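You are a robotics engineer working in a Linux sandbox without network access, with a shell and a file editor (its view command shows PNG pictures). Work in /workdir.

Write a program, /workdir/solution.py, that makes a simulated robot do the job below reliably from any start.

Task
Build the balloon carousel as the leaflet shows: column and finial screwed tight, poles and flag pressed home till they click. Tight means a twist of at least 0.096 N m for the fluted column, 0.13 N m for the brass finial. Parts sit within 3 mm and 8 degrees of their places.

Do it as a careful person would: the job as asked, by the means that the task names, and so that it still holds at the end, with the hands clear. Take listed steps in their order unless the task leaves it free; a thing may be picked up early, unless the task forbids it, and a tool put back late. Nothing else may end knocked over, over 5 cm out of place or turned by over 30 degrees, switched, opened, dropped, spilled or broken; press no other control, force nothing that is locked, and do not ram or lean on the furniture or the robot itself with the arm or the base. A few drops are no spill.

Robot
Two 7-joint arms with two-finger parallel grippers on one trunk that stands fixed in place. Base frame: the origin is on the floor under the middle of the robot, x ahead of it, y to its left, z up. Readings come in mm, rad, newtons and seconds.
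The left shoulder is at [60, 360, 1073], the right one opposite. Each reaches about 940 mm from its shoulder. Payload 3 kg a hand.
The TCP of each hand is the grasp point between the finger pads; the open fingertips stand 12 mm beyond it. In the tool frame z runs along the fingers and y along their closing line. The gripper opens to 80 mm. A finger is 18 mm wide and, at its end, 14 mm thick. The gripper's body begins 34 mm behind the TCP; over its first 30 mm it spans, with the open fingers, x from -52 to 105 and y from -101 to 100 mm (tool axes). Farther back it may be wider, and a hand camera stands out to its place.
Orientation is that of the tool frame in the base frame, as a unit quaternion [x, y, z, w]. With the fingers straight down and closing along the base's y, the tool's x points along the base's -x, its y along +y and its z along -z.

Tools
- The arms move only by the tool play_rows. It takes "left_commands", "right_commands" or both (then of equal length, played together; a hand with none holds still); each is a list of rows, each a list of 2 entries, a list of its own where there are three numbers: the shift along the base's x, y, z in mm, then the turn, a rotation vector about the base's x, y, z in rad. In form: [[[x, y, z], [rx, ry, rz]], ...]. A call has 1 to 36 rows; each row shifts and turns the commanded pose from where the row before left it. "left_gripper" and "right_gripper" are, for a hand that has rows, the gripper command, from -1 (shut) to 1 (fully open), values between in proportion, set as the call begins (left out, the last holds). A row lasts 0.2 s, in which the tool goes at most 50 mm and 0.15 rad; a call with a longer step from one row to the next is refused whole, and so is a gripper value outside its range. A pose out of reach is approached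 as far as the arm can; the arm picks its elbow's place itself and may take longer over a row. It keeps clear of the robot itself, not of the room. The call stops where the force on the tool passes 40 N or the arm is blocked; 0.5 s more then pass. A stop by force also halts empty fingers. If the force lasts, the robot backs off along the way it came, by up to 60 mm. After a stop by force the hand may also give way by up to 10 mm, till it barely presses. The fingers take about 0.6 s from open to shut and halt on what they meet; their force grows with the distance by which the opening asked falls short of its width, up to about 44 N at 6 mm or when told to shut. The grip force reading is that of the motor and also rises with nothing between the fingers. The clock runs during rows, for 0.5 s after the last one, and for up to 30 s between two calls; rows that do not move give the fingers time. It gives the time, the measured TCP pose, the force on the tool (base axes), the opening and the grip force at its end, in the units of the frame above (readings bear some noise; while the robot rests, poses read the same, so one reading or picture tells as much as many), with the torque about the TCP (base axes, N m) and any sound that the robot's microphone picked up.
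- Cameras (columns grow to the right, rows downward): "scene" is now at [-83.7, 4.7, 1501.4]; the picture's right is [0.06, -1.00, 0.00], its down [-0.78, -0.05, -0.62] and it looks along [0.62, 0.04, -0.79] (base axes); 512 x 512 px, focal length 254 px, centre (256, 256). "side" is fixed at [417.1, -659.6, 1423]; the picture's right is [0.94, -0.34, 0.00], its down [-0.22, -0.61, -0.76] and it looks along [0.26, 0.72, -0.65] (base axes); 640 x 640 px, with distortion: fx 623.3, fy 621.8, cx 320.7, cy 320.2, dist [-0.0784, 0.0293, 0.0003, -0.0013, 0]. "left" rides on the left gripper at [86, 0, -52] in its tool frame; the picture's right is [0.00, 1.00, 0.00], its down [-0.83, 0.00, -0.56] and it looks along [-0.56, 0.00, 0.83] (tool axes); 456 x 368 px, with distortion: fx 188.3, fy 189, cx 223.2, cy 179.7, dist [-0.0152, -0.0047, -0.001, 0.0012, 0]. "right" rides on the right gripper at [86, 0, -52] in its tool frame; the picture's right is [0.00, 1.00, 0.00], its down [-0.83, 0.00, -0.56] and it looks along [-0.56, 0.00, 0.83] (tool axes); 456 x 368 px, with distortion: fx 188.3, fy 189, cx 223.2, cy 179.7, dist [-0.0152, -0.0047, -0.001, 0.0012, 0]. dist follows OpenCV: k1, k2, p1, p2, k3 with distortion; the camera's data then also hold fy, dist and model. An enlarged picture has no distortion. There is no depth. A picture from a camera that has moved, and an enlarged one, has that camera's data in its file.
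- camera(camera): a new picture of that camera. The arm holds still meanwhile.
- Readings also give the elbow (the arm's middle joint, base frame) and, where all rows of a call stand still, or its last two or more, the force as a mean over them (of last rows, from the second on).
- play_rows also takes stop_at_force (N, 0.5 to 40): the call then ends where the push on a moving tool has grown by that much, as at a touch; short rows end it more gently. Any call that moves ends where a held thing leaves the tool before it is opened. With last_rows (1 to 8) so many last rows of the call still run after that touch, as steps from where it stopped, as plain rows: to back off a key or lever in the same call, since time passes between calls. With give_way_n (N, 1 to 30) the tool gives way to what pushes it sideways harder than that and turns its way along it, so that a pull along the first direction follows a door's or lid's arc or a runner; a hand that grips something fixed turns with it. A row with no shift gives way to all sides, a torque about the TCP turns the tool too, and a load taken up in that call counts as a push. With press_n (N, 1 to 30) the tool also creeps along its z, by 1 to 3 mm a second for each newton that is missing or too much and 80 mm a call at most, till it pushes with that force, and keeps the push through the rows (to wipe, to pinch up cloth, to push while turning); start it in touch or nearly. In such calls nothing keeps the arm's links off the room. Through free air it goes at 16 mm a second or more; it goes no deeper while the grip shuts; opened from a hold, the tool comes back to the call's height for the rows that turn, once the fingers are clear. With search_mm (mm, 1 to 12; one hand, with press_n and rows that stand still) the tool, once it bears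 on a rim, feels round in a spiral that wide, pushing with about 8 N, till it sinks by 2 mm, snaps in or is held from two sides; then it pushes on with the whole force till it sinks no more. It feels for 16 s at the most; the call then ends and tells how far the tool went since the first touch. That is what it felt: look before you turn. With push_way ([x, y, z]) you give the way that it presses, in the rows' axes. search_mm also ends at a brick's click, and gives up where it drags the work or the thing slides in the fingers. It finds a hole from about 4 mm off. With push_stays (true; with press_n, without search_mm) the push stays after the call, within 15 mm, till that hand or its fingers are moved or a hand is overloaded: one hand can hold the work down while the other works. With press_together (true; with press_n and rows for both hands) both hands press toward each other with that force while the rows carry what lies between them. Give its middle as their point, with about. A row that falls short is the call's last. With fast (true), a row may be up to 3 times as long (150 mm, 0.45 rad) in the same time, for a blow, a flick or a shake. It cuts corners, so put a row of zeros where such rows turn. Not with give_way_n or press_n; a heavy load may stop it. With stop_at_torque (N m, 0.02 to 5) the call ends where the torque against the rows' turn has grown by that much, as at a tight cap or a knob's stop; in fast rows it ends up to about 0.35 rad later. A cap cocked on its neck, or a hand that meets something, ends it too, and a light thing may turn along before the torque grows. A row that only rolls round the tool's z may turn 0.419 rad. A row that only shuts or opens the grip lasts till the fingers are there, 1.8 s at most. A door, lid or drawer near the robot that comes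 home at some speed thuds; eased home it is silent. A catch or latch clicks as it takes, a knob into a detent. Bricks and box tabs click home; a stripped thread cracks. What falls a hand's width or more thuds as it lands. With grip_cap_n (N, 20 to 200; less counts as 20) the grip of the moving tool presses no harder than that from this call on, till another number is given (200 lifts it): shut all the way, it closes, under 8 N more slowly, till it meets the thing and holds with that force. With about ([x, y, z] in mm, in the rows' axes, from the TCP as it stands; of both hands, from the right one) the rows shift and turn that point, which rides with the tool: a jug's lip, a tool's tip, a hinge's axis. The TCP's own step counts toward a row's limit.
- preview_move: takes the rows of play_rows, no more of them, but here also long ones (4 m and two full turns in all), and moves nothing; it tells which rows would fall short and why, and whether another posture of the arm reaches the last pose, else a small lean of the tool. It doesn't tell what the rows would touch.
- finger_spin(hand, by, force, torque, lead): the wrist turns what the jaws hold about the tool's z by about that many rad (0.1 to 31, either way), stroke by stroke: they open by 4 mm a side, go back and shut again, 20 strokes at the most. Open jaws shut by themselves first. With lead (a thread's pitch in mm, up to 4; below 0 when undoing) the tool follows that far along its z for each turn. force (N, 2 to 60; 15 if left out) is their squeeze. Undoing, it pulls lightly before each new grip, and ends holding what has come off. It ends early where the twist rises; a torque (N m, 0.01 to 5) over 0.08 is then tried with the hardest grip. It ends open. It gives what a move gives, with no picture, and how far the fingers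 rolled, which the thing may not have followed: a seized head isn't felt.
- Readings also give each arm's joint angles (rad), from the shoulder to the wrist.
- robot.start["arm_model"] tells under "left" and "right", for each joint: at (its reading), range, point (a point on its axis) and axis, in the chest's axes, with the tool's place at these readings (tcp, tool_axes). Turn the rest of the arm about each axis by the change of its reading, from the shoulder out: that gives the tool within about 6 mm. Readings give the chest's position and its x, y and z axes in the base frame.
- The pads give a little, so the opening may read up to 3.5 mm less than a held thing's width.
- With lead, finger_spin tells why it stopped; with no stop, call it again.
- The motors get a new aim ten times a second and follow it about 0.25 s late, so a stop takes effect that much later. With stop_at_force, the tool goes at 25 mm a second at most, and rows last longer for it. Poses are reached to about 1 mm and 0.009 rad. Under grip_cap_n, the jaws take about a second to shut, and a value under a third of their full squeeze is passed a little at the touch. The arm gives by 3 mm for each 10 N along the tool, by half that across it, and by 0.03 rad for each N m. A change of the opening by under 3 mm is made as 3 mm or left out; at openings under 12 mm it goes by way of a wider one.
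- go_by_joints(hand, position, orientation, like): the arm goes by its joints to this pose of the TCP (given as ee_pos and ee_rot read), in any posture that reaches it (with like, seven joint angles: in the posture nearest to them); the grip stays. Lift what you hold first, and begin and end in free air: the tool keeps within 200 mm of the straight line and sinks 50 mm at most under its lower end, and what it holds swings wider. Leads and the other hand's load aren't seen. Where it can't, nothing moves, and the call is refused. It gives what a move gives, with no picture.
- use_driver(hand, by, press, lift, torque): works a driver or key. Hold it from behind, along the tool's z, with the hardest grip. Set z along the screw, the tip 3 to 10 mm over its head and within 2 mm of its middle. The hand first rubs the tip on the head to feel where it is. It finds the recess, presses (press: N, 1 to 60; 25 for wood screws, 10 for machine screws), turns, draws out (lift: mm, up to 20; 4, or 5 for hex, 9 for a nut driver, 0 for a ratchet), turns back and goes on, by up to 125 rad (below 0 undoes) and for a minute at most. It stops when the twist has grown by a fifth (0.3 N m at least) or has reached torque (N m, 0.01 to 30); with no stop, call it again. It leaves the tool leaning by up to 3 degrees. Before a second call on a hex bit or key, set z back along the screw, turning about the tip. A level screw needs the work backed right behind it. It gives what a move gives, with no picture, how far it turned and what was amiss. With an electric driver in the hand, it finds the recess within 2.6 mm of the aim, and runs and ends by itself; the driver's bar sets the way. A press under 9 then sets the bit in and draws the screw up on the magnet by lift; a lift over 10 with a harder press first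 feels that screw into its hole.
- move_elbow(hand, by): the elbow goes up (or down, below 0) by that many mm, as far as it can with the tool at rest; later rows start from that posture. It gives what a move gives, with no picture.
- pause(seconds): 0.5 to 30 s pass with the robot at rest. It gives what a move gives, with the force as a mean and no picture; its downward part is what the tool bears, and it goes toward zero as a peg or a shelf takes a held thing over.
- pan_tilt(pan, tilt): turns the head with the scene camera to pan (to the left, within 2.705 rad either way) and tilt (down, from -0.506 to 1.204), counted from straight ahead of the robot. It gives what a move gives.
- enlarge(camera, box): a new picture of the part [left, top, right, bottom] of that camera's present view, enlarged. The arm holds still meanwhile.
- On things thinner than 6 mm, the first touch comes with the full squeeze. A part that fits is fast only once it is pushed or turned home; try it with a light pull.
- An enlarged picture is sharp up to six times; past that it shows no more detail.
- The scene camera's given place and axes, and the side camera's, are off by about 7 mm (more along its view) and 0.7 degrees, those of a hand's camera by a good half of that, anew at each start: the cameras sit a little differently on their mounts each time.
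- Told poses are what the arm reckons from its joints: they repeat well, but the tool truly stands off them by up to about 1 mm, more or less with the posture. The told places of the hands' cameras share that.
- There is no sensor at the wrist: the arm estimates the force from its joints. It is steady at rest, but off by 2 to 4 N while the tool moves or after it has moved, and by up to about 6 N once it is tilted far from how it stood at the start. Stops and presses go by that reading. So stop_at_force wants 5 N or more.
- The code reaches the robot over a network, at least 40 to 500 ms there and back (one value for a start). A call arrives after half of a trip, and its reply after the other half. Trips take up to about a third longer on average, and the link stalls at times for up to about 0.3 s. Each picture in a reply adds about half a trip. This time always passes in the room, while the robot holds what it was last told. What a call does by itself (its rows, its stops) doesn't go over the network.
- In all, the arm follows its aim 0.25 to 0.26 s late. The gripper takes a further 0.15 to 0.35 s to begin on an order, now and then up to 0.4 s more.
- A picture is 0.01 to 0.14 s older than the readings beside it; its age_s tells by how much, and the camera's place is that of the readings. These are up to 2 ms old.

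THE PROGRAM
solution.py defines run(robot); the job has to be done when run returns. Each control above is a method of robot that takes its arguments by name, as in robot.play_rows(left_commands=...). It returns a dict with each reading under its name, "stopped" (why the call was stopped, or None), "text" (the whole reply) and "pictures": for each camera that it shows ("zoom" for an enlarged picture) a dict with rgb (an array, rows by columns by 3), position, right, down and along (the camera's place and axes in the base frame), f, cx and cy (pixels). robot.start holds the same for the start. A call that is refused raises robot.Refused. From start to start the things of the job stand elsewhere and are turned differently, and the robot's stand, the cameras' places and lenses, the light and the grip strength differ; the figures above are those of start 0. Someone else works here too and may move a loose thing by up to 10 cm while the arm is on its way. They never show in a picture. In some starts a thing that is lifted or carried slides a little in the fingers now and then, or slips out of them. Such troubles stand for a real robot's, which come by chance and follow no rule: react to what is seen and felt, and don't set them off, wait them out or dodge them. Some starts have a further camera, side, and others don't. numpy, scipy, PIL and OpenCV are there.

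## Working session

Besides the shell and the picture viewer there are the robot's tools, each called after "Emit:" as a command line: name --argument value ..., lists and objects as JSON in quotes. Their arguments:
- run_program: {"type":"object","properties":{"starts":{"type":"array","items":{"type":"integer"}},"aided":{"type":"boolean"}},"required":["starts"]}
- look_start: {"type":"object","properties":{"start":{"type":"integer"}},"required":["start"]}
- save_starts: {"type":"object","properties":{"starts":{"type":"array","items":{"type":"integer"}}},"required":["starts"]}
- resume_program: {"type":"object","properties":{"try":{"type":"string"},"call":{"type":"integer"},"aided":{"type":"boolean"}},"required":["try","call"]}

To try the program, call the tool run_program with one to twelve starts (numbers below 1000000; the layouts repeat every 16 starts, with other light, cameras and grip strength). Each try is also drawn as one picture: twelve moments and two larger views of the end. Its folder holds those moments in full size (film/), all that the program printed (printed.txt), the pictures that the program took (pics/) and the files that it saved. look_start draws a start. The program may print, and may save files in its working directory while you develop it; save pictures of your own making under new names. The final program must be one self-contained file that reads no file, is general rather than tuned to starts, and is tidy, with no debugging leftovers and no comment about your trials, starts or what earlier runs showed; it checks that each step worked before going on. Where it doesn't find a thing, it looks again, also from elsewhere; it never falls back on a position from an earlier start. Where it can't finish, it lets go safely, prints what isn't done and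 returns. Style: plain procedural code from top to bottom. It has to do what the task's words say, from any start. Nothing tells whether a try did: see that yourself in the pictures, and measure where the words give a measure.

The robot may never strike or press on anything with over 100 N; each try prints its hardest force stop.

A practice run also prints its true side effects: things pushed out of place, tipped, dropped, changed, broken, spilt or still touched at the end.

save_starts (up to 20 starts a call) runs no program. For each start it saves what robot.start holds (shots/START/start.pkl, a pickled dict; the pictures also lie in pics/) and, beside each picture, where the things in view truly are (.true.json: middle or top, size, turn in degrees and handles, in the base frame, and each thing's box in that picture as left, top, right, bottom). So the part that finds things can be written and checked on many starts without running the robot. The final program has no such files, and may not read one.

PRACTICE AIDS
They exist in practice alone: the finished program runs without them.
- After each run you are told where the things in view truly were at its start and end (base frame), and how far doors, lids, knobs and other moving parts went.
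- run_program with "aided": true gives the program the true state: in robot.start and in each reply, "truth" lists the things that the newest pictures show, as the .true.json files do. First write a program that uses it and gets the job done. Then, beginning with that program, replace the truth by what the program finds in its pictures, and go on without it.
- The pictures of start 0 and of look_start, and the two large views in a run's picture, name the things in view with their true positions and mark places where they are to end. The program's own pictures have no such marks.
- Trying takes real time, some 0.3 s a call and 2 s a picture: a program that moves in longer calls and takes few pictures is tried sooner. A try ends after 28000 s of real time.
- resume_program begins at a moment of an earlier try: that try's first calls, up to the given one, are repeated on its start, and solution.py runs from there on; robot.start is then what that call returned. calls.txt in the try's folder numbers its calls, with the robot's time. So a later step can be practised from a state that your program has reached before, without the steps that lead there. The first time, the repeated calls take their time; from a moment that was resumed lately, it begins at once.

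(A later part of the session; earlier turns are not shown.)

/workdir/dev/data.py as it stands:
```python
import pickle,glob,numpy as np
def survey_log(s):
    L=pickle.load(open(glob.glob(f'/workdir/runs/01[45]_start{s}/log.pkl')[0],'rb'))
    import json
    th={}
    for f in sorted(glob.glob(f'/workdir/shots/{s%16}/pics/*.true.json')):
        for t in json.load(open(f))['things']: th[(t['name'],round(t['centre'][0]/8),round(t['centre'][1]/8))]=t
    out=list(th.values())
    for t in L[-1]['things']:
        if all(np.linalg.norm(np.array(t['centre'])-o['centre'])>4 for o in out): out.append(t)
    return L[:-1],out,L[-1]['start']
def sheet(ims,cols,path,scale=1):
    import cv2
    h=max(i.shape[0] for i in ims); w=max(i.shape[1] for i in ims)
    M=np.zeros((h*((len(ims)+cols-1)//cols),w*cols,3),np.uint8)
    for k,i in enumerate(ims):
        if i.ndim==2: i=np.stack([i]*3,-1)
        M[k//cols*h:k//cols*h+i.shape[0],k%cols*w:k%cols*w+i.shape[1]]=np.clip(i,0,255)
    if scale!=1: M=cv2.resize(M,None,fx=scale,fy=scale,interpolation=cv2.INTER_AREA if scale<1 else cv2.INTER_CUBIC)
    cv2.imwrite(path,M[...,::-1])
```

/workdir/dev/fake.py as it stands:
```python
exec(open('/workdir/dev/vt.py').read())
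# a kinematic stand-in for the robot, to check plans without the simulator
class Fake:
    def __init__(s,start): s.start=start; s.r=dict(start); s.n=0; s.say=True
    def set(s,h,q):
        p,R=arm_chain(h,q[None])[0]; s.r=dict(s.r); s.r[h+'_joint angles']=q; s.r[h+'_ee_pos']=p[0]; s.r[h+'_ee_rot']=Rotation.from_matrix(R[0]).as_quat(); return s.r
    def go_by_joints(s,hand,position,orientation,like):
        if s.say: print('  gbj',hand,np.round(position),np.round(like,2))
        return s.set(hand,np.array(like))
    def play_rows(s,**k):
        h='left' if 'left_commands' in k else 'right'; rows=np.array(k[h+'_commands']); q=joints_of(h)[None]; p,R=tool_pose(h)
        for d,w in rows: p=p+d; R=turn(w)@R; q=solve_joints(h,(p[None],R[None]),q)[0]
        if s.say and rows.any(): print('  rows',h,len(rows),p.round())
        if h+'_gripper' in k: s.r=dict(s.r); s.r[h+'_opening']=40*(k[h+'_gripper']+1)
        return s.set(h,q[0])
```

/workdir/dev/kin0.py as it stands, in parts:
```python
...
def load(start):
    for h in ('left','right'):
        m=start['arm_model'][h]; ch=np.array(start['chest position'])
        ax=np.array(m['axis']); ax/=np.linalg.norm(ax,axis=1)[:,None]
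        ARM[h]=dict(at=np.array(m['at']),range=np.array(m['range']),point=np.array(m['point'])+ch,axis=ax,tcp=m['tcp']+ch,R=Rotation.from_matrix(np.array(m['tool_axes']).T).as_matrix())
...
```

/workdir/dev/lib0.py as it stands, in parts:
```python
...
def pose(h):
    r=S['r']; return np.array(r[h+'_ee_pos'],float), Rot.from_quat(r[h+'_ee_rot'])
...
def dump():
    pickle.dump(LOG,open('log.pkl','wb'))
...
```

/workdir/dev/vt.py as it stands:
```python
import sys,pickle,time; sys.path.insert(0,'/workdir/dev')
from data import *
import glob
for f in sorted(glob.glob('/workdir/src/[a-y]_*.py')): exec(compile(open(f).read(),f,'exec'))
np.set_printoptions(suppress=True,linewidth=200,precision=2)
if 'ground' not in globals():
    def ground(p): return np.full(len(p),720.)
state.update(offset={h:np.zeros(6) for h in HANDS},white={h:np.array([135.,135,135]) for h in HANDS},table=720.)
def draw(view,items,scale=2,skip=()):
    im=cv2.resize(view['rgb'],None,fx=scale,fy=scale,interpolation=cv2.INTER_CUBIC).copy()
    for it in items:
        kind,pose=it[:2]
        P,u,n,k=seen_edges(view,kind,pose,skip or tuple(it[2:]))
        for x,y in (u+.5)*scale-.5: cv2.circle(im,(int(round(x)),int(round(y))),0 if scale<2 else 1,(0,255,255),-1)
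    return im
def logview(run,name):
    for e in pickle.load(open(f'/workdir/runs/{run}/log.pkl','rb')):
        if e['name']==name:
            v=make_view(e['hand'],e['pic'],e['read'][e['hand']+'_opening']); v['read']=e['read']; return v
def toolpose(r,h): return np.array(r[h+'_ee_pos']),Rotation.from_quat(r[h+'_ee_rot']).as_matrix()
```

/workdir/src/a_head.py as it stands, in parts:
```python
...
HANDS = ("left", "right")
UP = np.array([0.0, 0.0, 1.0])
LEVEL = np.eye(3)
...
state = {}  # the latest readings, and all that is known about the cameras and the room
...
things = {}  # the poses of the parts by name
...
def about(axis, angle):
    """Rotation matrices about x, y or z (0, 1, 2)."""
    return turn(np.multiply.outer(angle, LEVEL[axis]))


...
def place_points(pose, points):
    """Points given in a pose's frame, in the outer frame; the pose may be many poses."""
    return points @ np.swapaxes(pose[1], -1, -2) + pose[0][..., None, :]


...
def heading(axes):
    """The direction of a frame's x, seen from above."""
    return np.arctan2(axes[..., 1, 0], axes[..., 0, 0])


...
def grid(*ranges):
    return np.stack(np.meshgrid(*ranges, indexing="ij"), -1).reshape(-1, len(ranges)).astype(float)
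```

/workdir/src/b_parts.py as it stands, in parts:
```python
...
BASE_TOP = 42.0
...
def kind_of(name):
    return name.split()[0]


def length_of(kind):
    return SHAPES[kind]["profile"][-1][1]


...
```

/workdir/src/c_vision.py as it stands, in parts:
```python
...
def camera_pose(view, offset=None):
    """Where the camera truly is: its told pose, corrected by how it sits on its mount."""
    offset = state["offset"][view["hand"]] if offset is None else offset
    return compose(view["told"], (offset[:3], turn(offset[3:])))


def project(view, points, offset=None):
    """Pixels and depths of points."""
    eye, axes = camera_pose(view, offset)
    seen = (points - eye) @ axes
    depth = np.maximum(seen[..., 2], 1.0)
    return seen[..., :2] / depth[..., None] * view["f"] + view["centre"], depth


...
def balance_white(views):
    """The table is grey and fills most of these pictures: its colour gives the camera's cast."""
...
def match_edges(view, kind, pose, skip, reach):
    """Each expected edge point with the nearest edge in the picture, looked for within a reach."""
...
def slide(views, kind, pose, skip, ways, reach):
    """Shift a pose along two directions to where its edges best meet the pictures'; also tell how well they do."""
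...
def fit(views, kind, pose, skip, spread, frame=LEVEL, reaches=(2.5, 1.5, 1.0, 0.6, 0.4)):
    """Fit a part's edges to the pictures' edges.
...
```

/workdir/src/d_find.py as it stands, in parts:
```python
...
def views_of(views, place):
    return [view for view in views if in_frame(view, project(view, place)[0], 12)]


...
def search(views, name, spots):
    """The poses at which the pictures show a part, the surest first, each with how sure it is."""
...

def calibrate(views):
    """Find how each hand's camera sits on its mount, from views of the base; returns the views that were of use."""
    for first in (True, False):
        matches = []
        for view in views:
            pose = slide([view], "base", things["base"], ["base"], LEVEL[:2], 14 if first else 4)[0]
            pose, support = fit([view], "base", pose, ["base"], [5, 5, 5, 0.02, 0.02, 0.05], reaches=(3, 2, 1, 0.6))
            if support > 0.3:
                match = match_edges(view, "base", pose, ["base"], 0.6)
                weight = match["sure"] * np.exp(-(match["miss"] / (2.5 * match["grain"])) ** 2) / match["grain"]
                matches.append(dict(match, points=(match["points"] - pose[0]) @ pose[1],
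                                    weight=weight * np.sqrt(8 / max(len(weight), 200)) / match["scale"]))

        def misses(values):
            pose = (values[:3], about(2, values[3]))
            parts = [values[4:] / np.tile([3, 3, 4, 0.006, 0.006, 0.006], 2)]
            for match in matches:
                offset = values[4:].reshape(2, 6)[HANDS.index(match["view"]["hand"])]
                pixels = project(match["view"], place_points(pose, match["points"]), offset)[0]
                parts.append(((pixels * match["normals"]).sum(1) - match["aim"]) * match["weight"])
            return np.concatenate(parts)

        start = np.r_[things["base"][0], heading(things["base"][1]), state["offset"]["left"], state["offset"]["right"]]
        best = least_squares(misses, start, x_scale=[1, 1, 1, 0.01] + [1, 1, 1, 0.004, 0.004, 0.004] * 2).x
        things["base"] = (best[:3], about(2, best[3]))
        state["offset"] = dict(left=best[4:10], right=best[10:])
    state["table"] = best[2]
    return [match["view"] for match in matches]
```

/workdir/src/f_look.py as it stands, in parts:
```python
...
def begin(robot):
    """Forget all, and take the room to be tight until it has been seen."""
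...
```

Emit:
run_program --starts '[32,33,34,35,36,37,38,39]' --aided true

```text
start 32: the program ran to its end; ended at 61 s after 51 calls; force stops 0; side effects: none; picture: runs/016_start32/film.png
truly, at the start (base frame, mm): carousel base middle [713.0, -12.0, 747.0], turned -6.0 degrees; little balloon middle [729.0, -295.0, 745.0], turned -24.0 degrees; little balloon middle [895.0, -148.0, 745.0], turned 0.0 degrees; little balloon middle [621.0, -124.0, 745.0], turned 26.0 degrees; little balloon middle [665.0, -334.0, 745.0], turned 12.0 degrees; striped canopy middle [676.0, 194.0, 739.0], turned 123.0 degrees; fluted column middle [853.0, 217.0, 803.0], turned -90.0 degrees; brass pole middle [665.0, -178.0, 788.0], turned -90.0 degrees; brass pole middle [725.0, -178.0, 788.0], turned -90.0 degrees; brass pole middle [785.0, -178.0, 788.0], turned -90.0 degrees; brass pole middle [845.0, -178.0, 788.0], turned -90.0 degrees; brass finial middle [834.0, -14.0, 734.0], turned 165.0 degrees; little flag middle [810.0, 392.0, 726.0], turned 93.0 degrees; carousel parts board middle [755.0, -210.0, 738.0], turned -90.0 degrees; peg board middle [853.0, 272.0, 732.0], turned -90.0 degrees
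truly, at the end (base frame, mm): carousel base middle [713.0, -12.0, 747.0], turned -6.0 degrees; little balloon middle [729.0, -295.0, 745.0], turned -24.0 degrees; little balloon middle [895.0, -148.0, 745.0], turned 0.0 degrees; little balloon middle [621.0, -124.0, 745.0], turned 26.0 degrees; little balloon middle [665.0, -334.0, 745.0], turned 12.0 degrees; striped canopy middle [676.0, 194.0, 739.0], turned 123.0 degrees; fluted column middle [853.0, 217.0, 803.0], turned -90.0 degrees; brass pole middle [665.0, -178.0, 788.0], turned -90.0 degrees; brass pole middle [725.0, -178.0, 788.0], turned -90.0 degrees; brass pole middle [785.0, -178.0, 788.0], turned -90.0 degrees; brass pole middle [845.0, -178.0, 788.0], turned -90.0 degrees; brass finial middle [834.0, -14.0, 734.0], turned 165.0 degrees; little flag middle [810.0, 392.0, 726.0], turned 93.0 degrees; carousel parts board middle [755.0, -210.0, 738.0], turned -90.0 degrees; carousel leaflet middle [1038.0, 28.0, 853.0], turned -94.0 degrees; peg board middle [853.0, 272.0, 732.0], turned -90.0 degrees
[708.19590154 -10.74284033 729.50680826] 0.5379047604478949 480.0 2.8536518170000003
10 3.887473857 60.7

start 33: the program ran to its end; ended at 60 s after 54 calls; force stops 0; side effects: none; picture: runs/016_start33/film.png
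truly, at the start (base frame, mm): carousel base middle [808.0, 82.0, 747.0], turned -2.0 degrees; little balloon middle [863.0, -84.0, 745.0], turned -3.0 degrees; little balloon middle [537.0, -3.0, 745.0], turned 125.0 degrees; little balloon middle [636.0, -94.0, 745.0], turned -64.0 degrees; little balloon middle [837.0, -305.0, 745.0], turned 149.0 degrees; striped canopy middle [687.0, 260.0, 739.0], turned 2.0 degrees; fluted column middle [800.0, 215.0, 803.0], turned -90.0 degrees; brass pole middle [620.0, -163.0, 788.0], turned -90.0 degrees; brass pole middle [680.0, -163.0, 788.0], turned -90.0 degrees; brass pole middle [740.0, -162.0, 788.0], turned -90.0 degrees; brass pole middle [800.0, -162.0, 788.0], turned -90.0 degrees; brass finial middle [689.0, 103.0, 734.0], turned -54.0 degrees; little flag middle [849.0, 270.0, 726.0], turned -120.0 degrees; carousel parts board middle [710.0, -194.0, 738.0], turned -90.0 degrees; peg board middle [800.0, 270.0, 732.0], turned -90.0 degrees
truly, at the end (base frame, mm): carousel base middle [808.0, 82.0, 747.0], turned -2.0 degrees; little balloon middle [863.0, -84.0, 745.0], turned -3.0 degrees; little balloon middle [537.0, -3.0, 745.0], turned 125.0 degrees; little balloon middle [636.0, -94.0, 745.0], turned -64.0 degrees; little balloon middle [837.0, -305.0, 745.0], turned 149.0 degrees; striped canopy middle [687.0, 260.0, 739.0], turned 2.0 degrees; fluted column middle [800.0, 215.0, 803.0], turned -90.0 degrees; brass pole middle [620.0, -163.0, 788.0], turned -90.0 degrees; brass pole middle [680.0, -163.0, 788.0], turned -90.0 degrees; brass pole middle [740.0, -162.0, 788.0], turned -90.0 degrees; brass pole middle [800.0, -162.0, 788.0], turned -90.0 degrees; brass finial middle [689.0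, 103.0, 734.0], turned -54.0 degrees; little flag middle [849.0, 270.0, 726.0], turned -120.0 degrees; carousel leaflet middle [997.0, 35.0, 853.0], turned -90.0 degrees; peg board middle [800.0, 270.0, 732.0], turned -90.0 degrees; carousel parts board middle [710.0, -194.0, 738.0], turned -90.0 degrees
[799.94871845  76.56008316 720.80656772] 0.43050917845065684 476.0 3.562574032
10 5.098887186000001 60.2

start 34: the program ran to its end; ended at 51 s after 49 calls; force stops 0; side effects: none; picture: runs/016_start34/film.png
truly, at the start (base frame, mm): carousel base middle [678.0, 10.0, 747.0], turned 118.0 degrees; little balloon middle [815.0, -121.0, 745.0], turned 113.0 degrees; little balloon middle [536.0, -207.0, 745.0], turned 134.0 degrees; little balloon middle [679.0, -248.0, 763.0], turned 145.0 degrees; little balloon middle [844.0, -50.0, 745.0], turned 89.0 degrees; striped canopy middle [656.0, 198.0, 739.0], turned 65.0 degrees; fluted column middle [824.0, 231.0, 803.0], turned -83.0 degrees; brass pole middle [623.0, -196.0, 788.0], turned -90.0 degrees; brass pole middle [683.0, -196.0, 788.0], turned -90.0 degrees; brass pole middle [743.0, -196.0, 788.0], turned -90.0 degrees; brass pole middle [803.0, -196.0, 788.0], turned -90.0 degrees; brass finial middle [793.0, 425.0, 734.0], turned 109.0 degrees; little flag middle [717.0, 399.0, 726.0], turned -82.0 degrees; carousel parts board middle [713.0, -228.0, 738.0], turned -90.0 degrees; peg board middle [817.0, 286.0, 732.0], turned -83.0 degrees
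truly, at the end (base frame, mm): carousel base middle [678.0, 10.0, 747.0], turned 118.0 degrees; little balloon middle [815.0, -121.0, 745.0], turned 113.0 degrees; little balloon middle [536.0, -207.0, 745.0], turned 134.0 degrees; little balloon middle [679.0, -248.0, 763.0], turned 145.0 degrees; little balloon middle [844.0, -50.0, 745.0], turned 89.0 degrees; striped canopy middle [656.0, 198.0, 739.0], turned 65.0 degrees; fluted column middle [824.0, 231.0, 803.0], turned -83.0 degrees; brass pole middle [623.0, -196.0, 788.0], turned -90.0 degrees; brass pole middle [683.0, -196.0, 788.0], turned -90.0 degrees; brass pole middle [743.0, -196.0, 788.0], turned -90.0 degrees; brass pole middle [803.0, -196.0, 788.0], turned -90.0 degrees; brass finial middle [793.0, 425.0, 734.0], turned 109.0 degrees; little flag middle [717.0, 399.0, 726.0], turned -82.0 degrees; carousel parts board middle [713.0, -228.0, 738.0], turned -90.0 degrees; carousel leaflet middle [1002.0, 30.0, 853.0], turned -90.0 degrees; peg board middle [817.0, 286.0, 732.0], turned -83.0 degrees
[671.84604573   7.08714226 732.60025496] 0.3754929275311968 480.0 3.698531527
10 4.562643514 51.2

start 35: the program ran to its end; ended at 72 s after 53 calls; force stops 0; side effects: none; picture: runs/016_start35/film.png
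truly, at the start (base frame, mm): carousel base middle [751.0, 111.0, 747.0], turned 179.0 degrees; little balloon middle [624.0, -252.0, 745.0], turned 59.0 degrees; little balloon middle [713.0, -77.0, 745.0], turned -9.0 degrees; little balloon middle [758.0, -21.0, 745.0], turned 63.0 degrees; little balloon middle [861.0, -41.0, 745.0], turned 84.0 degrees; striped canopy middle [635.0, 349.0, 739.0], turned -131.0 degrees; fluted column middle [794.0, 279.0, 803.0], turned -79.0 degrees; brass pole middle [615.0, -128.0, 788.0], turned -90.0 degrees; brass pole middle [675.0, -128.0, 788.0], turned -90.0 degrees; brass pole middle [735.0, -128.0, 788.0], turned -90.0 degrees; brass pole middle [795.0, -128.0, 788.0], turned -90.0 degrees; brass finial middle [859.0, 237.0, 734.0], turned -145.0 degrees; little flag middle [849.0, 319.0, 725.0], turned -118.0 degrees; carousel parts board middle [705.0, -160.0, 738.0], turned -90.0 degrees; straw hat brim middle [650.0, -430.0, 729.0], turned -78.0 degrees
truly, at the end (base frame, mm): carousel base middle [751.0, 111.0, 747.0], turned 179.0 degrees; little balloon middle [624.0, -252.0, 745.0], turned 59.0 degrees; little balloon middle [713.0, -77.0, 745.0], turned -9.0 degrees; little balloon middle [758.0, -21.0, 745.0], turned 63.0 degrees; little balloon middle [861.0, -41.0, 745.0], turned 84.0 degrees; striped canopy middle [635.0, 349.0, 739.0], turned -131.0 degrees; fluted column middle [794.0, 279.0, 803.0], turned -79.0 degrees; brass pole middle [615.0, -128.0, 788.0], turned -90.0 degrees; brass pole middle [675.0, -128.0, 788.0], turned -90.0 degrees; brass pole middle [735.0, -128.0, 788.0], turned -90.0 degrees; brass pole middle [795.0, -128.0, 788.0], turned -90.0 degrees; brass finial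 middle [859.0, 237.0, 734.0], turned -145.0 degrees; little flag middle [849.0, 319.0, 725.0], turned -118.0 degrees; carousel leaflet middle [989.0, 90.0, 853.0], turned -90.0 degrees; peg board middle [783.0, 333.0, 732.0], turned -79.0 degrees; carousel parts board middle [705.0, -160.0, 738.0], turned -90.0 degrees
[742.61913244 110.4767721  726.20357734] 0.45327177811066083 532.0 2.365617779
10 3.590372953 71.2

start 36: the program ran to its end; ended at 54 s after 50 calls; force stops 0; side effects: none; picture: runs/016_start36/film.png
truly, at the start (base frame, mm): carousel base middle [762.0, 10.0, 747.0], turned -138.0 degrees; little balloon middle [589.0, -8.0, 745.0], turned 132.0 degrees; little balloon middle [730.0, -332.0, 745.0], turned 32.0 degrees; little balloon middle [551.0, -266.0, 745.0], turned -125.0 degrees; little balloon middle [818.0, -128.0, 745.0], turned 12.0 degrees; striped canopy middle [620.0, 260.0, 739.0], turned -93.0 degrees; fluted column middle [769.0, 180.0, 803.0], turned -74.0 degrees; brass pole middle [577.0, -194.0, 788.0], turned -82.0 degrees; brass pole middle [636.0, -185.0, 788.0], turned -82.0 degrees; brass pole middle [696.0, -177.0, 788.0], turned -82.0 degrees; brass pole middle [755.0, -168.0, 788.0], turned -82.0 degrees; brass finial middle [620.0, 79.0, 734.0], turned -135.0 degrees; little flag middle [872.0, 340.0, 726.0], turned 102.0 degrees; peg board middle [754.0, 233.0, 732.0], turned -74.0 degrees; carousel parts board middle [670.0, -213.0, 738.0], turned -82.0 degrees
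truly, at the end (base frame, mm): carousel base middle [762.0, 10.0, 747.0], turned -138.0 degrees; little balloon middle [589.0, -8.0, 745.0], turned 132.0 degrees; little balloon middle [730.0, -332.0, 745.0], turned 32.0 degrees; little balloon middle [551.0, -266.0, 745.0], turned -125.0 degrees; little balloon middle [818.0, -128.0, 745.0], turned 12.0 degrees; striped canopy middle [620.0, 260.0, 739.0], turned -93.0 degrees; fluted column middle [769.0, 180.0, 803.0], turned -74.0 degrees; brass pole middle [577.0, -194.0, 788.0], turned -82.0 degrees; brass pole middle [636.0, -185.0, 788.0], turned -82.0 degrees; brass pole middle [696.0, -177.0, 788.0], turned -82.0 degrees; brass pole middle [755.0, -168.0, 788.0], turned -82.0 degrees; brass finial middle [620.0, 79.0, 734.0], turned -135.0 degrees; little flag middle [872.0, 340.0, 726.0], turned 102.0 degrees; carousel leaflet middle [999.0, 26.0, 853.0], turned -89.0 degrees; carousel parts board middle [670.0, -213.0, 738.0], turned -82.0 degrees; peg board middle [754.0, 233.0, 732.0], turned -74.0 degrees
[756.5177986   11.86017398 720.15516602] 0.31873504022346644 484.0 4.043471495
10 4.953782566 54.3

start 37: the program ran to its end; ended at 69 s after 52 calls; force stops 0; side effects: none; picture: runs/016_start37/film.png
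truly, at the start (base frame, mm): carousel base middle [720.0, -30.0, 747.0], turned -89.0 degrees; little balloon middle [622.0, -320.0, 745.0], turned -166.0 degrees; little balloon middle [544.0, -144.0, 745.0], turned 177.0 degrees; little balloon middle [544.0, -261.0, 745.0], turned 129.0 degrees; little balloon middle [854.0, -220.0, 732.0], turned -86.0 degrees; striped canopy middle [658.0, 207.0, 739.0], turned 14.0 degrees; fluted column middle [801.0, 221.0, 803.0], turned -85.0 degrees; brass pole middle [623.0, -170.0, 788.0], turned -91.0 degrees; brass pole middle [683.0, -171.0, 788.0], turned -91.0 degrees; brass pole middle [743.0, -172.0, 788.0], turned -91.0 degrees; brass pole middle [803.0, -173.0, 788.0], turned -91.0 degrees; brass finial middle [805.0, 156.0, 734.0], turned -117.0 degrees; little flag middle [883.0, 276.0, 726.0], turned 82.0 degrees; carousel parts board middle [713.0, -204.0, 738.0], turned -91.0 degrees; straw hat brim middle [650.0, -480.0, 729.0], turned -78.0 degrees; peg board middle [796.0, 276.0, 732.0], turned -85.0 degrees
truly, at the end (base frame, mm): carousel base middle [720.0, -30.0, 747.0], turned -89.0 degrees; little balloon middle [622.0, -320.0, 745.0], turned -166.0 degrees; little balloon middle [544.0, -144.0, 745.0], turned 177.0 degrees; little balloon middle [544.0, -261.0, 745.0], turned 129.0 degrees; little balloon middle [854.0, -220.0, 732.0], turned -86.0 degrees; striped canopy middle [658.0, 207.0, 739.0], turned 14.0 degrees; fluted column middle [801.0, 221.0, 803.0], turned -85.0 degrees; brass pole middle [623.0, -170.0, 788.0], turned -91.0 degrees; brass pole middle [683.0, -171.0, 788.0], turned -91.0 degrees; brass pole middle [743.0, -172.0, 788.0], turned -91.0 degrees; brass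 pole middle [803.0, -173.0, 788.0], turned -91.0 degrees; brass finial middle [805.0, 156.0, 734.0], turned -117.0 degrees; little flag middle [883.0, 276.0, 726.0], turned 82.0 degrees; carousel parts board middle [713.0, -204.0, 738.0], turned -91.0 degrees; carousel leaflet middle [983.0, 32.0, 853.0], turned -94.0 degrees; peg board middle [796.0, 276.0, 732.0], turned -85.0 degrees
[715.83370222 -27.90328536 727.67946388] 0.30813203063527816 480.0 3.956140457
10 4.961844263000001 68.8

start 38: the program ran to its end; ended at 64 s after 49 calls; force stops 0; side effects: none; picture: runs/016_start38/film.png
truly, at the start (base frame, mm): carousel base middle [650.0, 38.0, 747.0], turned 84.0 degrees; little balloon middle [611.0, -308.0, 745.0], turned 87.0 degrees; little balloon middle [789.0, -157.0, 745.0], turned 80.0 degrees; little balloon middle [711.0, -122.0, 745.0], turned -28.0 degrees; little balloon middle [620.0, -75.0, 745.0], turned 144.0 degrees; striped canopy middle [699.0, 271.0, 739.0], turned 91.0 degrees; fluted column middle [825.0, 133.0, 803.0], turned -91.0 degrees; brass pole middle [639.0, -222.0, 788.0], turned -81.0 degrees; brass pole middle [698.0, -212.0, 788.0], turned -81.0 degrees; brass pole middle [757.0, -203.0, 788.0], turned -81.0 degrees; brass pole middle [816.0, -193.0, 788.0], turned -81.0 degrees; brass finial middle [568.0, 240.0, 734.0], turned -88.0 degrees; little flag middle [795.0, 279.0, 725.0], turned -77.0 degrees; carousel parts board middle [733.0, -239.0, 738.0], turned -81.0 degrees
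truly, at the end (base frame, mm): carousel base middle [650.0, 38.0, 747.0], turned 84.0 degrees; little balloon middle [611.0, -308.0, 745.0], turned 87.0 degrees; little balloon middle [789.0, -157.0, 745.0], turned 80.0 degrees; little balloon middle [711.0, -122.0, 745.0], turned -28.0 degrees; little balloon middle [620.0, -75.0, 745.0], turned 144.0 degrees; striped canopy middle [699.0, 271.0, 739.0], turned 91.0 degrees; fluted column middle [825.0, 133.0, 803.0], turned -91.0 degrees; brass pole middle [639.0, -222.0, 788.0], turned -81.0 degrees; brass pole middle [698.0, -212.0, 788.0], turned -81.0 degrees; brass pole middle [757.0, -203.0, 788.0], turned -81.0 degrees; brass pole middle [816.0, -193.0, 788.0], turned -81.0 degrees; brass finial middle [568.0, 240.0, 734.0], turned -88.0 degrees; little flag middle [795.0, 279.0, 725.0], turned -77.0 degrees; peg board middle [826.0, 188.0, 732.0], turned -91.0 degrees; carousel parts board middle [733.0, -239.0, 738.0], turned -81.0 degrees; carousel leaflet middle [980.0, 76.0, 853.0], turned -93.0 degrees
[648.66894138  33.62265262 724.35965676] 0.3429528486716905 476.0 3.4993080649999997
10 4.842996351 63.5

start 39: the program ran to its end; ended at 82 s after 51 calls; force stops 0; side effects: none; picture: runs/016_start39/film.png
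truly, at the start (base frame, mm): carousel base middle [670.0, -9.0, 747.0], turned 127.0 degrees; little balloon middle [567.0, -269.0, 745.0], turned 70.0 degrees; little balloon middle [720.0, -297.0, 745.0], turned 84.0 degrees; little balloon middle [540.0, -175.0, 745.0], turned 9.0 degrees; little balloon middle [842.0, -122.0, 745.0], turned 142.0 degrees; striped canopy middle [636.0, 177.0, 739.0], turned -16.0 degrees; fluted column middle [794.0, 205.0, 803.0], turned -78.0 degrees; brass pole middle [637.0, -161.0, 788.0], turned -94.0 degrees; brass pole middle [697.0, -165.0, 788.0], turned -94.0 degrees; brass pole middle [757.0, -169.0, 788.0], turned -94.0 degrees; brass pole middle [817.0, -172.0, 788.0], turned -94.0 degrees; brass finial middle [703.0, 400.0, 734.0], turned 134.0 degrees; little flag middle [689.0, 311.0, 725.0], turned 87.0 degrees; carousel parts board middle [725.0, -199.0, 738.0], turned -94.0 degrees; hat band middle [795.0, -430.0, 726.0], turned -90.0 degrees; peg board middle [782.0, 259.0, 732.0], turned -78.0 degrees
truly, at the end (base frame, mm): carousel base middle [670.0, -9.0, 747.0], turned 127.0 degrees; little balloon middle [567.0, -269.0, 745.0], turned 70.0 degrees; little balloon middle [720.0, -297.0, 745.0], turned 84.0 degrees; little balloon middle [540.0, -175.0, 745.0], turned 9.0 degrees; little balloon middle [842.0, -122.0, 745.0], turned 142.0 degrees; striped canopy middle [636.0, 177.0, 739.0], turned -16.0 degrees; fluted column middle [794.0, 205.0, 803.0], turned -78.0 degrees; brass pole middle [637.0, -161.0, 788.0], turned -94.0 degrees; brass pole middle [697.0, -165.0, 788.0], turned -94.0 degrees; brass pole middle [757.0, -169.0, 788.0], turned -94.0 degrees; brass pole middle [817.0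, -172.0, 788.0], turned -94.0 degrees; brass finial middle [703.0, 400.0, 734.0], turned 134.0 degrees; little flag middle [689.0, 311.0, 725.0], turned 87.0 degrees; carousel parts board middle [725.0, -199.0, 738.0], turned -94.0 degrees; peg board middle [782.0, 259.0, 732.0], turned -78.0 degrees; carousel leaflet middle [996.0, 5.0, 853.0], turned -88.0 degrees
[668.6955884   -4.24504136 719.18023522] 0.23506069517240133 488.0 3.627874834
10 4.582768128 81.2
```

```bash
cd /workdir && cat >> dev/data.py <<'E'
def truths(s):
    return survey_log(16+s%16)[1]
def cal_log(s):
    return pickle.load(open(glob.glob(f'/workdir/runs/*_start{s}/log.pkl')[0],'rb'))
E
cat >> dev/vt.py <<'E'
TN={'base':'carousel base','canopy':'striped canopy','column':'fluted column','pole':'brass pole','balloon':'little balloon','finial':'brass finial','flag':'little flag'}
def err(T,name,pose):
    k=kind_of(name); c=pose[0]+pose[1][:,2]*length_of(k)/2
    if k=='flag': c=c+pose[1][:,0]*6.5
    t=min([t for t in T if t['name']==TN[k]],key=lambda t:np.linalg.norm(t['centre']-c))
    return c-t['centre'],t
E
cat > dev/t_cal.py <<'E'
exec(open('/workdir/dev/fake.py').read())
ims=[]
for s in map(int,sys.argv[1:]):
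    D=cal_log(s); T=truths(s); V,C=D['V'],D['C']; t0=time.time()
    begin(Fake(dict(D['start'],pictures=None)))
    state['white']={h:balance_white([v for v in V if v['hand']==h]) for h in HANDS}
    f=search(V,'base',grid(np.arange(500,950,10),np.arange(-400,450,10),np.arange(640,860,15)))
    things['base']=f[0][0]
    calibrate(views_of(V,things['base'][0]+42*UP))
    used=calibrate(C+views_of(V,things['base'][0]+42*UP))
    print(s,'base',round(f[0][1],2),err(T,'base',things['base'])[0],len(used),state['offset']['left']*[1,1,1,1e3,1e3,1e3],state['offset']['right']*[1,1,1,1e3,1e3,1e3],round(time.time()-t0,1))
    o=[]
    for v in C:
        p,sup=fit([v],'base',things['base'],['base'],[3,3,.05,.001,.001,.05]); o.append([*(p[0]-things['base'][0])[:2],sup])
    print(np.array(o).T)
    if len(sys.argv)==2: sheet([draw(v,[('base',things['base'],'base')],1) for v in C[:9]],3,'/tmp/m2.png')
E
python3 dev/t_cal.py 33 34 35 36 37 38 39; python3 dev/t_cal.py 32
```

```text
33 base 0.43 [-0.98 -0.2   0.48] 13 [-1.    1.2   5.18 -5.92  6.59  2.52] [ 2.71  0.34  0.67 -4.47  1.92  1.06] 5.3
[[ 0.08 -0.3  -0.06 -0.14  0.07  0.18 -0.4   0.28  0.27 -0.16]
 [-1.06 -0.56 -0.38 -0.7  -0.76  1.16  0.77  0.21  0.79  0.6 ]
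 [ 0.48  0.51  0.57  0.57  0.56  0.48  0.5   0.47  0.6   0.61]]
34 base 0.38 [-0.43 -0.24  0.15] 12 [ 3.1   2.48 12.58 13.06  7.01  0.56] [-5.09  2.76  6.73  8.46 -0.04  6.74] 4.6
[[ 0.98  0.63  0.74  0.85  1.03 -1.11 -1.29 -0.9  -0.69 -1.03]
 [-0.19  0.16 -0.06  0.2   0.28 -0.02 -0.11 -0.02  0.06 -0.01]
 [ 0.5   0.5   0.58  0.61  0.62  0.54  0.53  0.59  0.61  0.7 ]]
35 base 0.45 [-1.4  -0.29  1.1 ] 13 [-3.06 -1.92  8.04  0.77  6.55 -2.27] [0.29 2.61 4.79 1.11 0.79 2.47] 4.1
[[-0.55 -0.53 -0.25 -0.19 -0.49  0.59 -0.03  0.45  0.29  0.51]
 [-0.56 -0.27 -0.35 -0.52 -0.28  0.93  0.55 -0.17  0.63  0.  ]
 [ 0.53  0.53  0.55  0.6   0.6   0.51  0.53  0.54  0.64  0.61]]
36 base 0.32 [ 0.32  0.71 -0.29] 14 [ 2.45  1.64  4.76 11.39 -9.24  3.29] [-0.01  2.24 -1.75 -1.64  2.76  9.46] 5.2
[[ 1.02  1.08  0.64  0.66  0.88 -0.94 -0.7  -1.06 -0.67 -0.9 ]
 [ 0.17 -0.04 -0.25 -0.05  0.61 -0.18 -0.13 -0.25 -0.25  0.1 ]
 [ 0.49  0.5   0.55  0.6   0.62  0.51  0.49  0.54  0.57  0.62]]
37 base 0.31 [ 0.68 -0.61 -0.23] 15 [-2.67 -0.89 12.67  0.45 -2.04 -3.65] [-1.19  0.76  6.98  9.84 14.32 -2.9 ] 5.2
[[-0.51 -0.59 -0.69 -0.59 -0.74  1.    0.46  0.67  0.79  0.39]
 [ 0.34  0.07  0.01  0.4  -0.43 -0.2   0.08  0.11 -0.32 -0.15]
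 [ 0.5   0.53  0.57  0.58  0.67  0.48  0.49  0.55  0.57  0.66]]
38 base 0.34 [-0.09 -0.15 -0.08] 13 [ 1.74  2.64 -4.9  12.18 -5.87 -1.42] [-1.48 -4.85 11.81  2.85  3.51 10.63] 5.4
[[ 0.46 -0.01  0.08  0.32  0.15 -0.09 -1.02 -0.45 -0.14 -0.11]
 [-0.43  0.   -0.23 -0.24 -0.25 -0.07  0.51  0.17  0.33  0.4 ]
 [ 0.52  0.52  0.58  0.61  0.59  0.52  0.52  0.55  0.62  0.66]]
39 base 0.24 [ 0.19 -0.15  0.41] 12 [ 1.04  3.53 -2.44 10.9  -3.7   9.79] [-4.87  3.17  5.85 10.44 -8.47  8.28] 4.9
[[ 0.75  0.84  0.87  0.78  0.88 -0.7  -1.45 -0.8   0.16 -1.09]
 [-0.54 -0.31 -0.44 -0.09  0.2   0.23 -0.08 -0.47 -0.27 -0.08]
 [ 0.52  0.5   0.54  0.6   0.65  0.45  0.45  0.45  0.51  0.5 ]]
32 base 0.54 [-0.68  0.52 -0.77] 15 [ 3.09 -4.02  7.29 -2.01  3.59 -5.36] [-1.17  2.56  7.17 11.73  9.83  1.25] 5.3
[[-1.16 -1.45 -0.91 -0.98 -0.93  1.74  0.94  0.84  0.9   0.89]
 [-0.23 -0.28 -0.15 -0.45 -0.72  0.79  0.19  0.4   0.31  0.14]
 [ 0.51  0.52  0.57  0.61  0.67  0.51  0.52  0.56  0.59  0.7 ]]
```

View /tmp/m2.png

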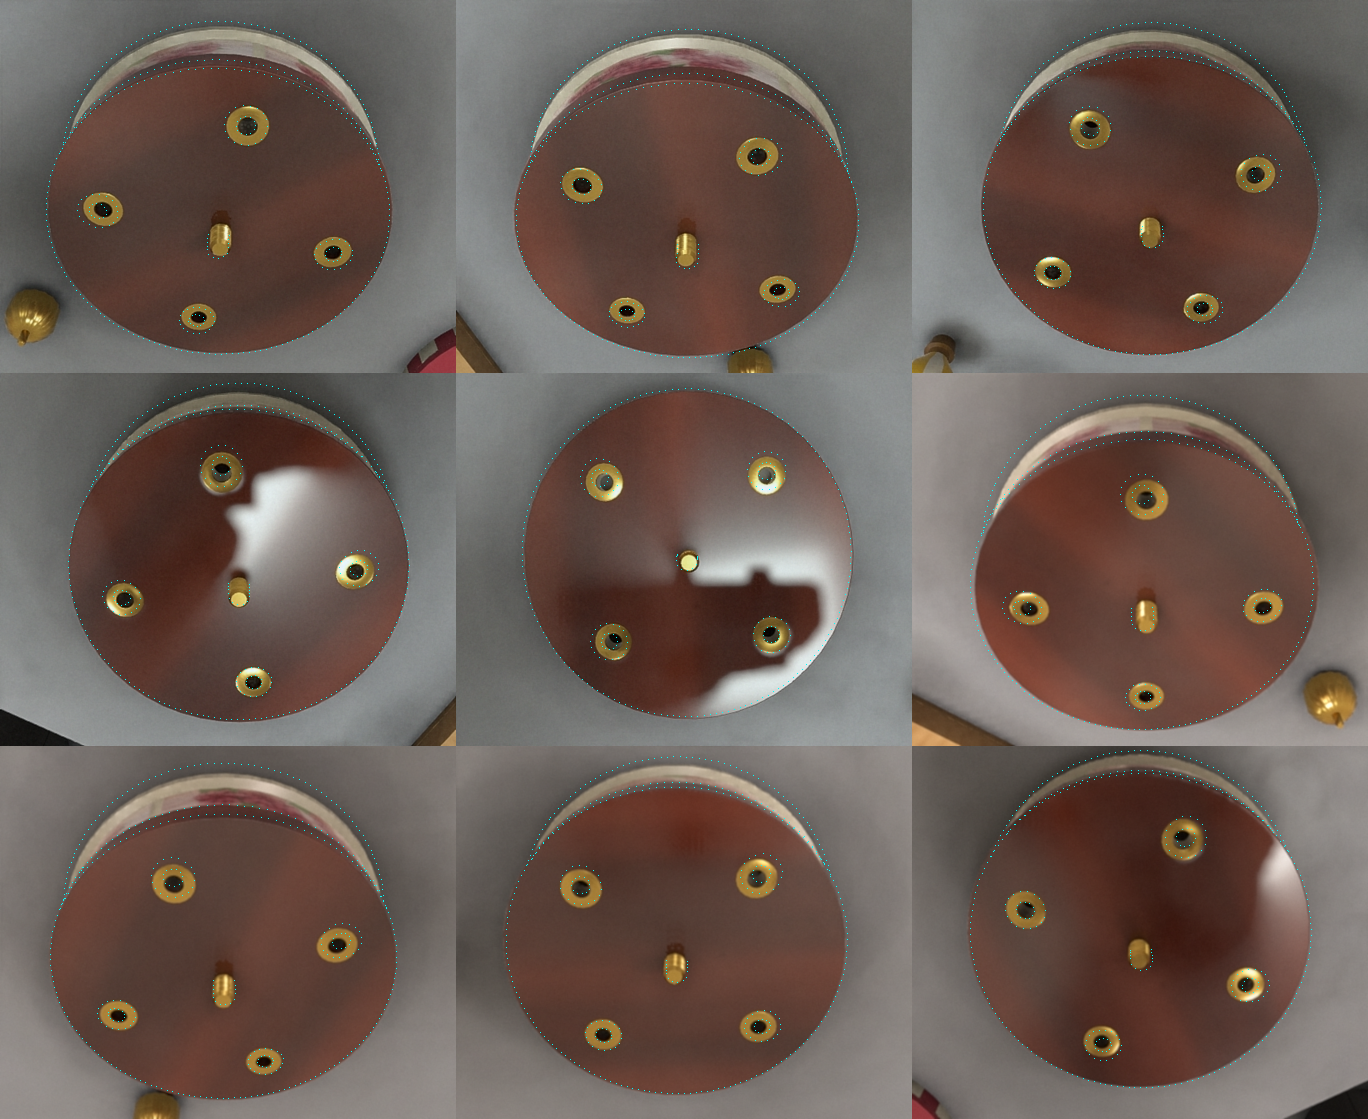

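```bash
cd /workdir && python3 - <<'E'
s=open('src/d_find.py').read()
i=s.index('def calibrate')
s=s[:i]+'''def calibrate(views, hand):
    """Find how a hand's camera sits on its mount from its views of the base; returns the base as that arm has it."""
    base = things["base"]
    for reach in (14, 4):
        matches = []
        for view in views_of([view for view in views if view["hand"] == hand], base[0] + BASE_TOP * UP):
            pose = slide([view], "base", base, ["base"], LEVEL[:2], reach)[0]
            pose, support = fit([view], "base", pose, ["base"], [5, 5, 5, 0.02, 0.02, 0.05], reaches=(3, 2, 1, 0.6))
            if support > 0.3:
                match = match_edges(view, "base", pose, ["base"], 0.6)
                weight = match["sure"] * np.exp(-(match["miss"] / (2.5 * match["grain"])) ** 2) / match["grain"]
                matches.append(dict(match, points=(match["points"] - pose[0]) @ pose[1],
                                    weight=weight * np.sqrt(8 / max(len(weight), 200)) / match["scale"]))

        def misses(values):
            parts = [values[4:] / [2.5, 2.5, 6, 0.007, 0.007, 0.007], (values[:4] - start[:4]) / [20, 20, 20, 0.2]]
            for match in matches:
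                points = place_points((values[:3], about(2, values[3])), match["points"])
                pixels = project(match["view"], points, values[4:])[0]
                parts.append(((pixels * match["normals"]).sum(1) - match["aim"]) * match["weight"])
            return np.concatenate(parts)

        start = np.r_[base[0], heading(base[1]), state["offset"][hand]]
        best = least_squares(misses, start, x_scale=[1, 1, 1, 0.01, 1, 1, 1, 0.004, 0.004, 0.004]).x
        base, state["offset"][hand] = (best[:3], about(2, best[3])), best[4:]
    return base
'''
open('src/d_find.py','w').write(s)
E
cat > dev/t_cal.py <<'E'
exec(open('/workdir/dev/fake.py').read())
out={}
for s in map(int,sys.argv[1:]):
    D=cal_log(s); T=truths(s); V,C=D['V'],D['C']; t0=time.time()
    begin(Fake(dict(D['start'],pictures=None)))
    state['white']={h:balance_white([v for v in V if v['hand']==h]) for h in HANDS}
    f=search(V,'base',grid(np.arange(500,950,10),np.arange(-400,450,10),np.arange(640,860,15)))
    things['base']=f[0][0]
    for h in HANDS:
        b=calibrate(C+V,h)
        print(s,h,'base',round(f[0][1],2),err(T,'base',b)[0],state['offset'][h]*[1,1,1,1e3,1e3,1e3],round(time.time()-t0,1))
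        o=[]
        for v in views_of(C+V,b[0]+42*UP):
            if v['hand']!=h: continue
            p,sup=fit([v],'base',b,['base'],[3,3,.05,.001,.001,.05]); o.append([np.linalg.norm((p[0]-b[0])[:2]),sup])
        print('    ',np.array(o).T[0],np.array(o).T[1])
        out[s,h]=(b,state['offset'][h].copy(),state['white'][h])
pickle.dump(out,open('/tmp/cal.pkl','wb'))
E
python3 dev/t_cal.py 32 33 34 35 36 37 38 39
```

```text
32 left base 0.54 [-1.88  0.11 -0.21] [ 3.53 -2.11  6.71  3.77  0.96 -1.65] 2.7
     [0.26 0.24 0.17 0.07 0.05 1.03 0.7 ] [0.51 0.52 0.57 0.63 0.67 0.5  0.67]
32 right base 0.54 [ 0.55  0.82 -1.66] [-1.69  0.52  8.22  5.74 11.21  1.11] 3.6
     [0.58 0.25 0.24 0.14 0.07 0.41 1.1  1.61] [0.51 0.51 0.55 0.58 0.69 0.53 0.5  0.63]
33 left base 0.43 [-0.96 -1.22  0.3 ] [ 0.05  1.21  4.5  -5.48  2.57  3.98] 3.3
     [0.16 0.71 0.91 0.26 0.19 0.76 1.19] [0.47 0.5  0.52 0.54 0.52 0.51 0.59]
33 right base 0.43 [-0.56  0.66 -0.6 ] [ 1.27  0.22  1.83 -3.49  6.82  2.21] 4.3
     [0.27 0.24 0.38 0.23 0.32 0.94] [0.48 0.49 0.44 0.59 0.61 0.51]
34 left base 0.38 [ 0.57 -0.15  0.56] [ 3.42  1.37 12.25  8.34  6.44  1.98] 3.6
     [0.16 0.33 0.11 0.03 0.04 0.87] [0.51 0.5  0.59 0.62 0.62 0.54]
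34 right base 0.38 [-1.72 -0.05 -1.84] [-4.56  6.87  9.39 25.35 -1.49 10.58] 4.5
     [0.89 0.77 0.79 0.36 0.49 1.08] [0.55 0.49 0.51 0.56 0.66 0.46]
35 left base 0.45 [-1.66 -0.69 -0.51] [-2.66 -2.01  9.35  3.15  4.72 -1.25] 2.5
     [0.09 0.07 0.12 0.15 0.12 0.48 0.7 ] [0.53 0.53 0.55 0.59 0.61 0.52 0.76]
35 right base 0.45 [-0.47  0.19 -0.93] [-0.71  1.67  6.86  0.13  3.68  2.89] 3.3
     [0.16 0.27 0.13 0.08 0.12 0.52] [0.51 0.52 0.53 0.65 0.62 0.53]
36 left base 0.32 [ 1.3   0.66 -0.14] [ 2.64  0.28  3.84  7.29 -9.25  0.36] 3.9
     [0.44 0.74 0.42 0.48 0.6  0.61 0.72] [0.45 0.48 0.52 0.58 0.6  0.46 0.57]
36 right base 0.32 [-0.58  0.57 -0.12] [ 0.25  3.25 -2.07  1.77  2.24  9.43] 4.9
     [0.07 0.26 0.3  0.2  0.13 0.36 0.82] [0.51 0.49 0.54 0.57 0.63 0.49 0.53]
37 left base 0.31 [-0.   -0.78  0.55] [-2.96 -0.2  11.17  2.52 -1.31 -5.72] 3.6
     [0.22 0.43 0.55 0.71 0.07 0.98 0.77] [0.5  0.53 0.54 0.6  0.68 0.5  0.63]
37 right base 0.31 [ 1.33 -0.72  0.47] [-0.25 -0.78  4.45  4.83 10.42 -1.13] 4.6
     [0.13 0.6  0.27 0.48 0.54 0.63 1.24 0.67] [0.41 0.43 0.42 0.48 0.5  0.52 0.46 0.56]
38 left base 0.34 [ 0.19 -0.44  0.72] [ 1.68  4.56 -4.82 16.68 -5.56 -5.  ] 3.5
     [0.28 0.55 0.22 0.31 0.62 1.38 1.48] [0.51 0.49 0.58 0.61 0.56 0.49 0.61]
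38 right base 0.34 [-0.48  0.11  0.8 ] [-1.77 -3.75 10.78  5.38  4.85  4.61] 4.5
     [0.42 0.78 0.06 0.22 0.1  0.07] [0.52 0.53 0.55 0.61 0.65 0.44]
39 left base 0.24 [ 1.3  -0.58 -0.02] [ 0.32  2.29 -2.63  7.87  0.44 -2.12] 3.3
     [0.47 0.45 0.22 0.24 0.44 0.34] [0.52 0.51 0.51 0.58 0.62 0.52]
39 right base 0.24 [-0.57 -0.22  1.82] [ -4.37   3.74   3.25  10.87 -10.66   9.26] 4.2
     [0.13 0.58 0.15 0.22 0.95 0.17] [0.41 0.41 0.46 0.5  0.47 0.47]
```

```bash
cd /workdir && cat > dev/t_shape.py <<'E'
exec(open('/workdir/dev/fake.py').read())
cal=pickle.load(open('/tmp/cal.pkl','rb'))
ims=[]
for s,k in ((32,1),(36,6),(35,1),(38,6)):
    D=cal_log(s); begin(Fake(dict(D['start'],pictures=None))); v=D['C'][k]; h=v['hand']
    b,o,w=cal[s,h]; state['offset'][h]=o; state['white']={h:w}
    im=cv2.resize(v['rgb'],None,fx=4,fy=4,interpolation=cv2.INTER_CUBIC).copy()
    eye=camera_pose(v)[0]-b[0]; a0=np.arctan2(eye[1],eye[0])
    for r,z,c in ((65,42,(0,255,255)),(65,34,(0,255,0)),(65,0,(255,0,0)),(65,4,(255,255,0))):
        a=a0+np.linspace(-1.5,1.5,60); P=np.stack([r*np.cos(a),r*np.sin(a),a*0+z],1)+b[0]
        for x,y in (project(v,P)[0]+.5)*4-.5: cv2.circle(im,(int(round(x)),int(round(y))),1,c,-1)
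    ims.append(im[50:850,200:1000])
sheet(ims,2,'/tmp/m2.png',0.8)
E
python3 dev/t_shape.py
```

```text
(no output)
```

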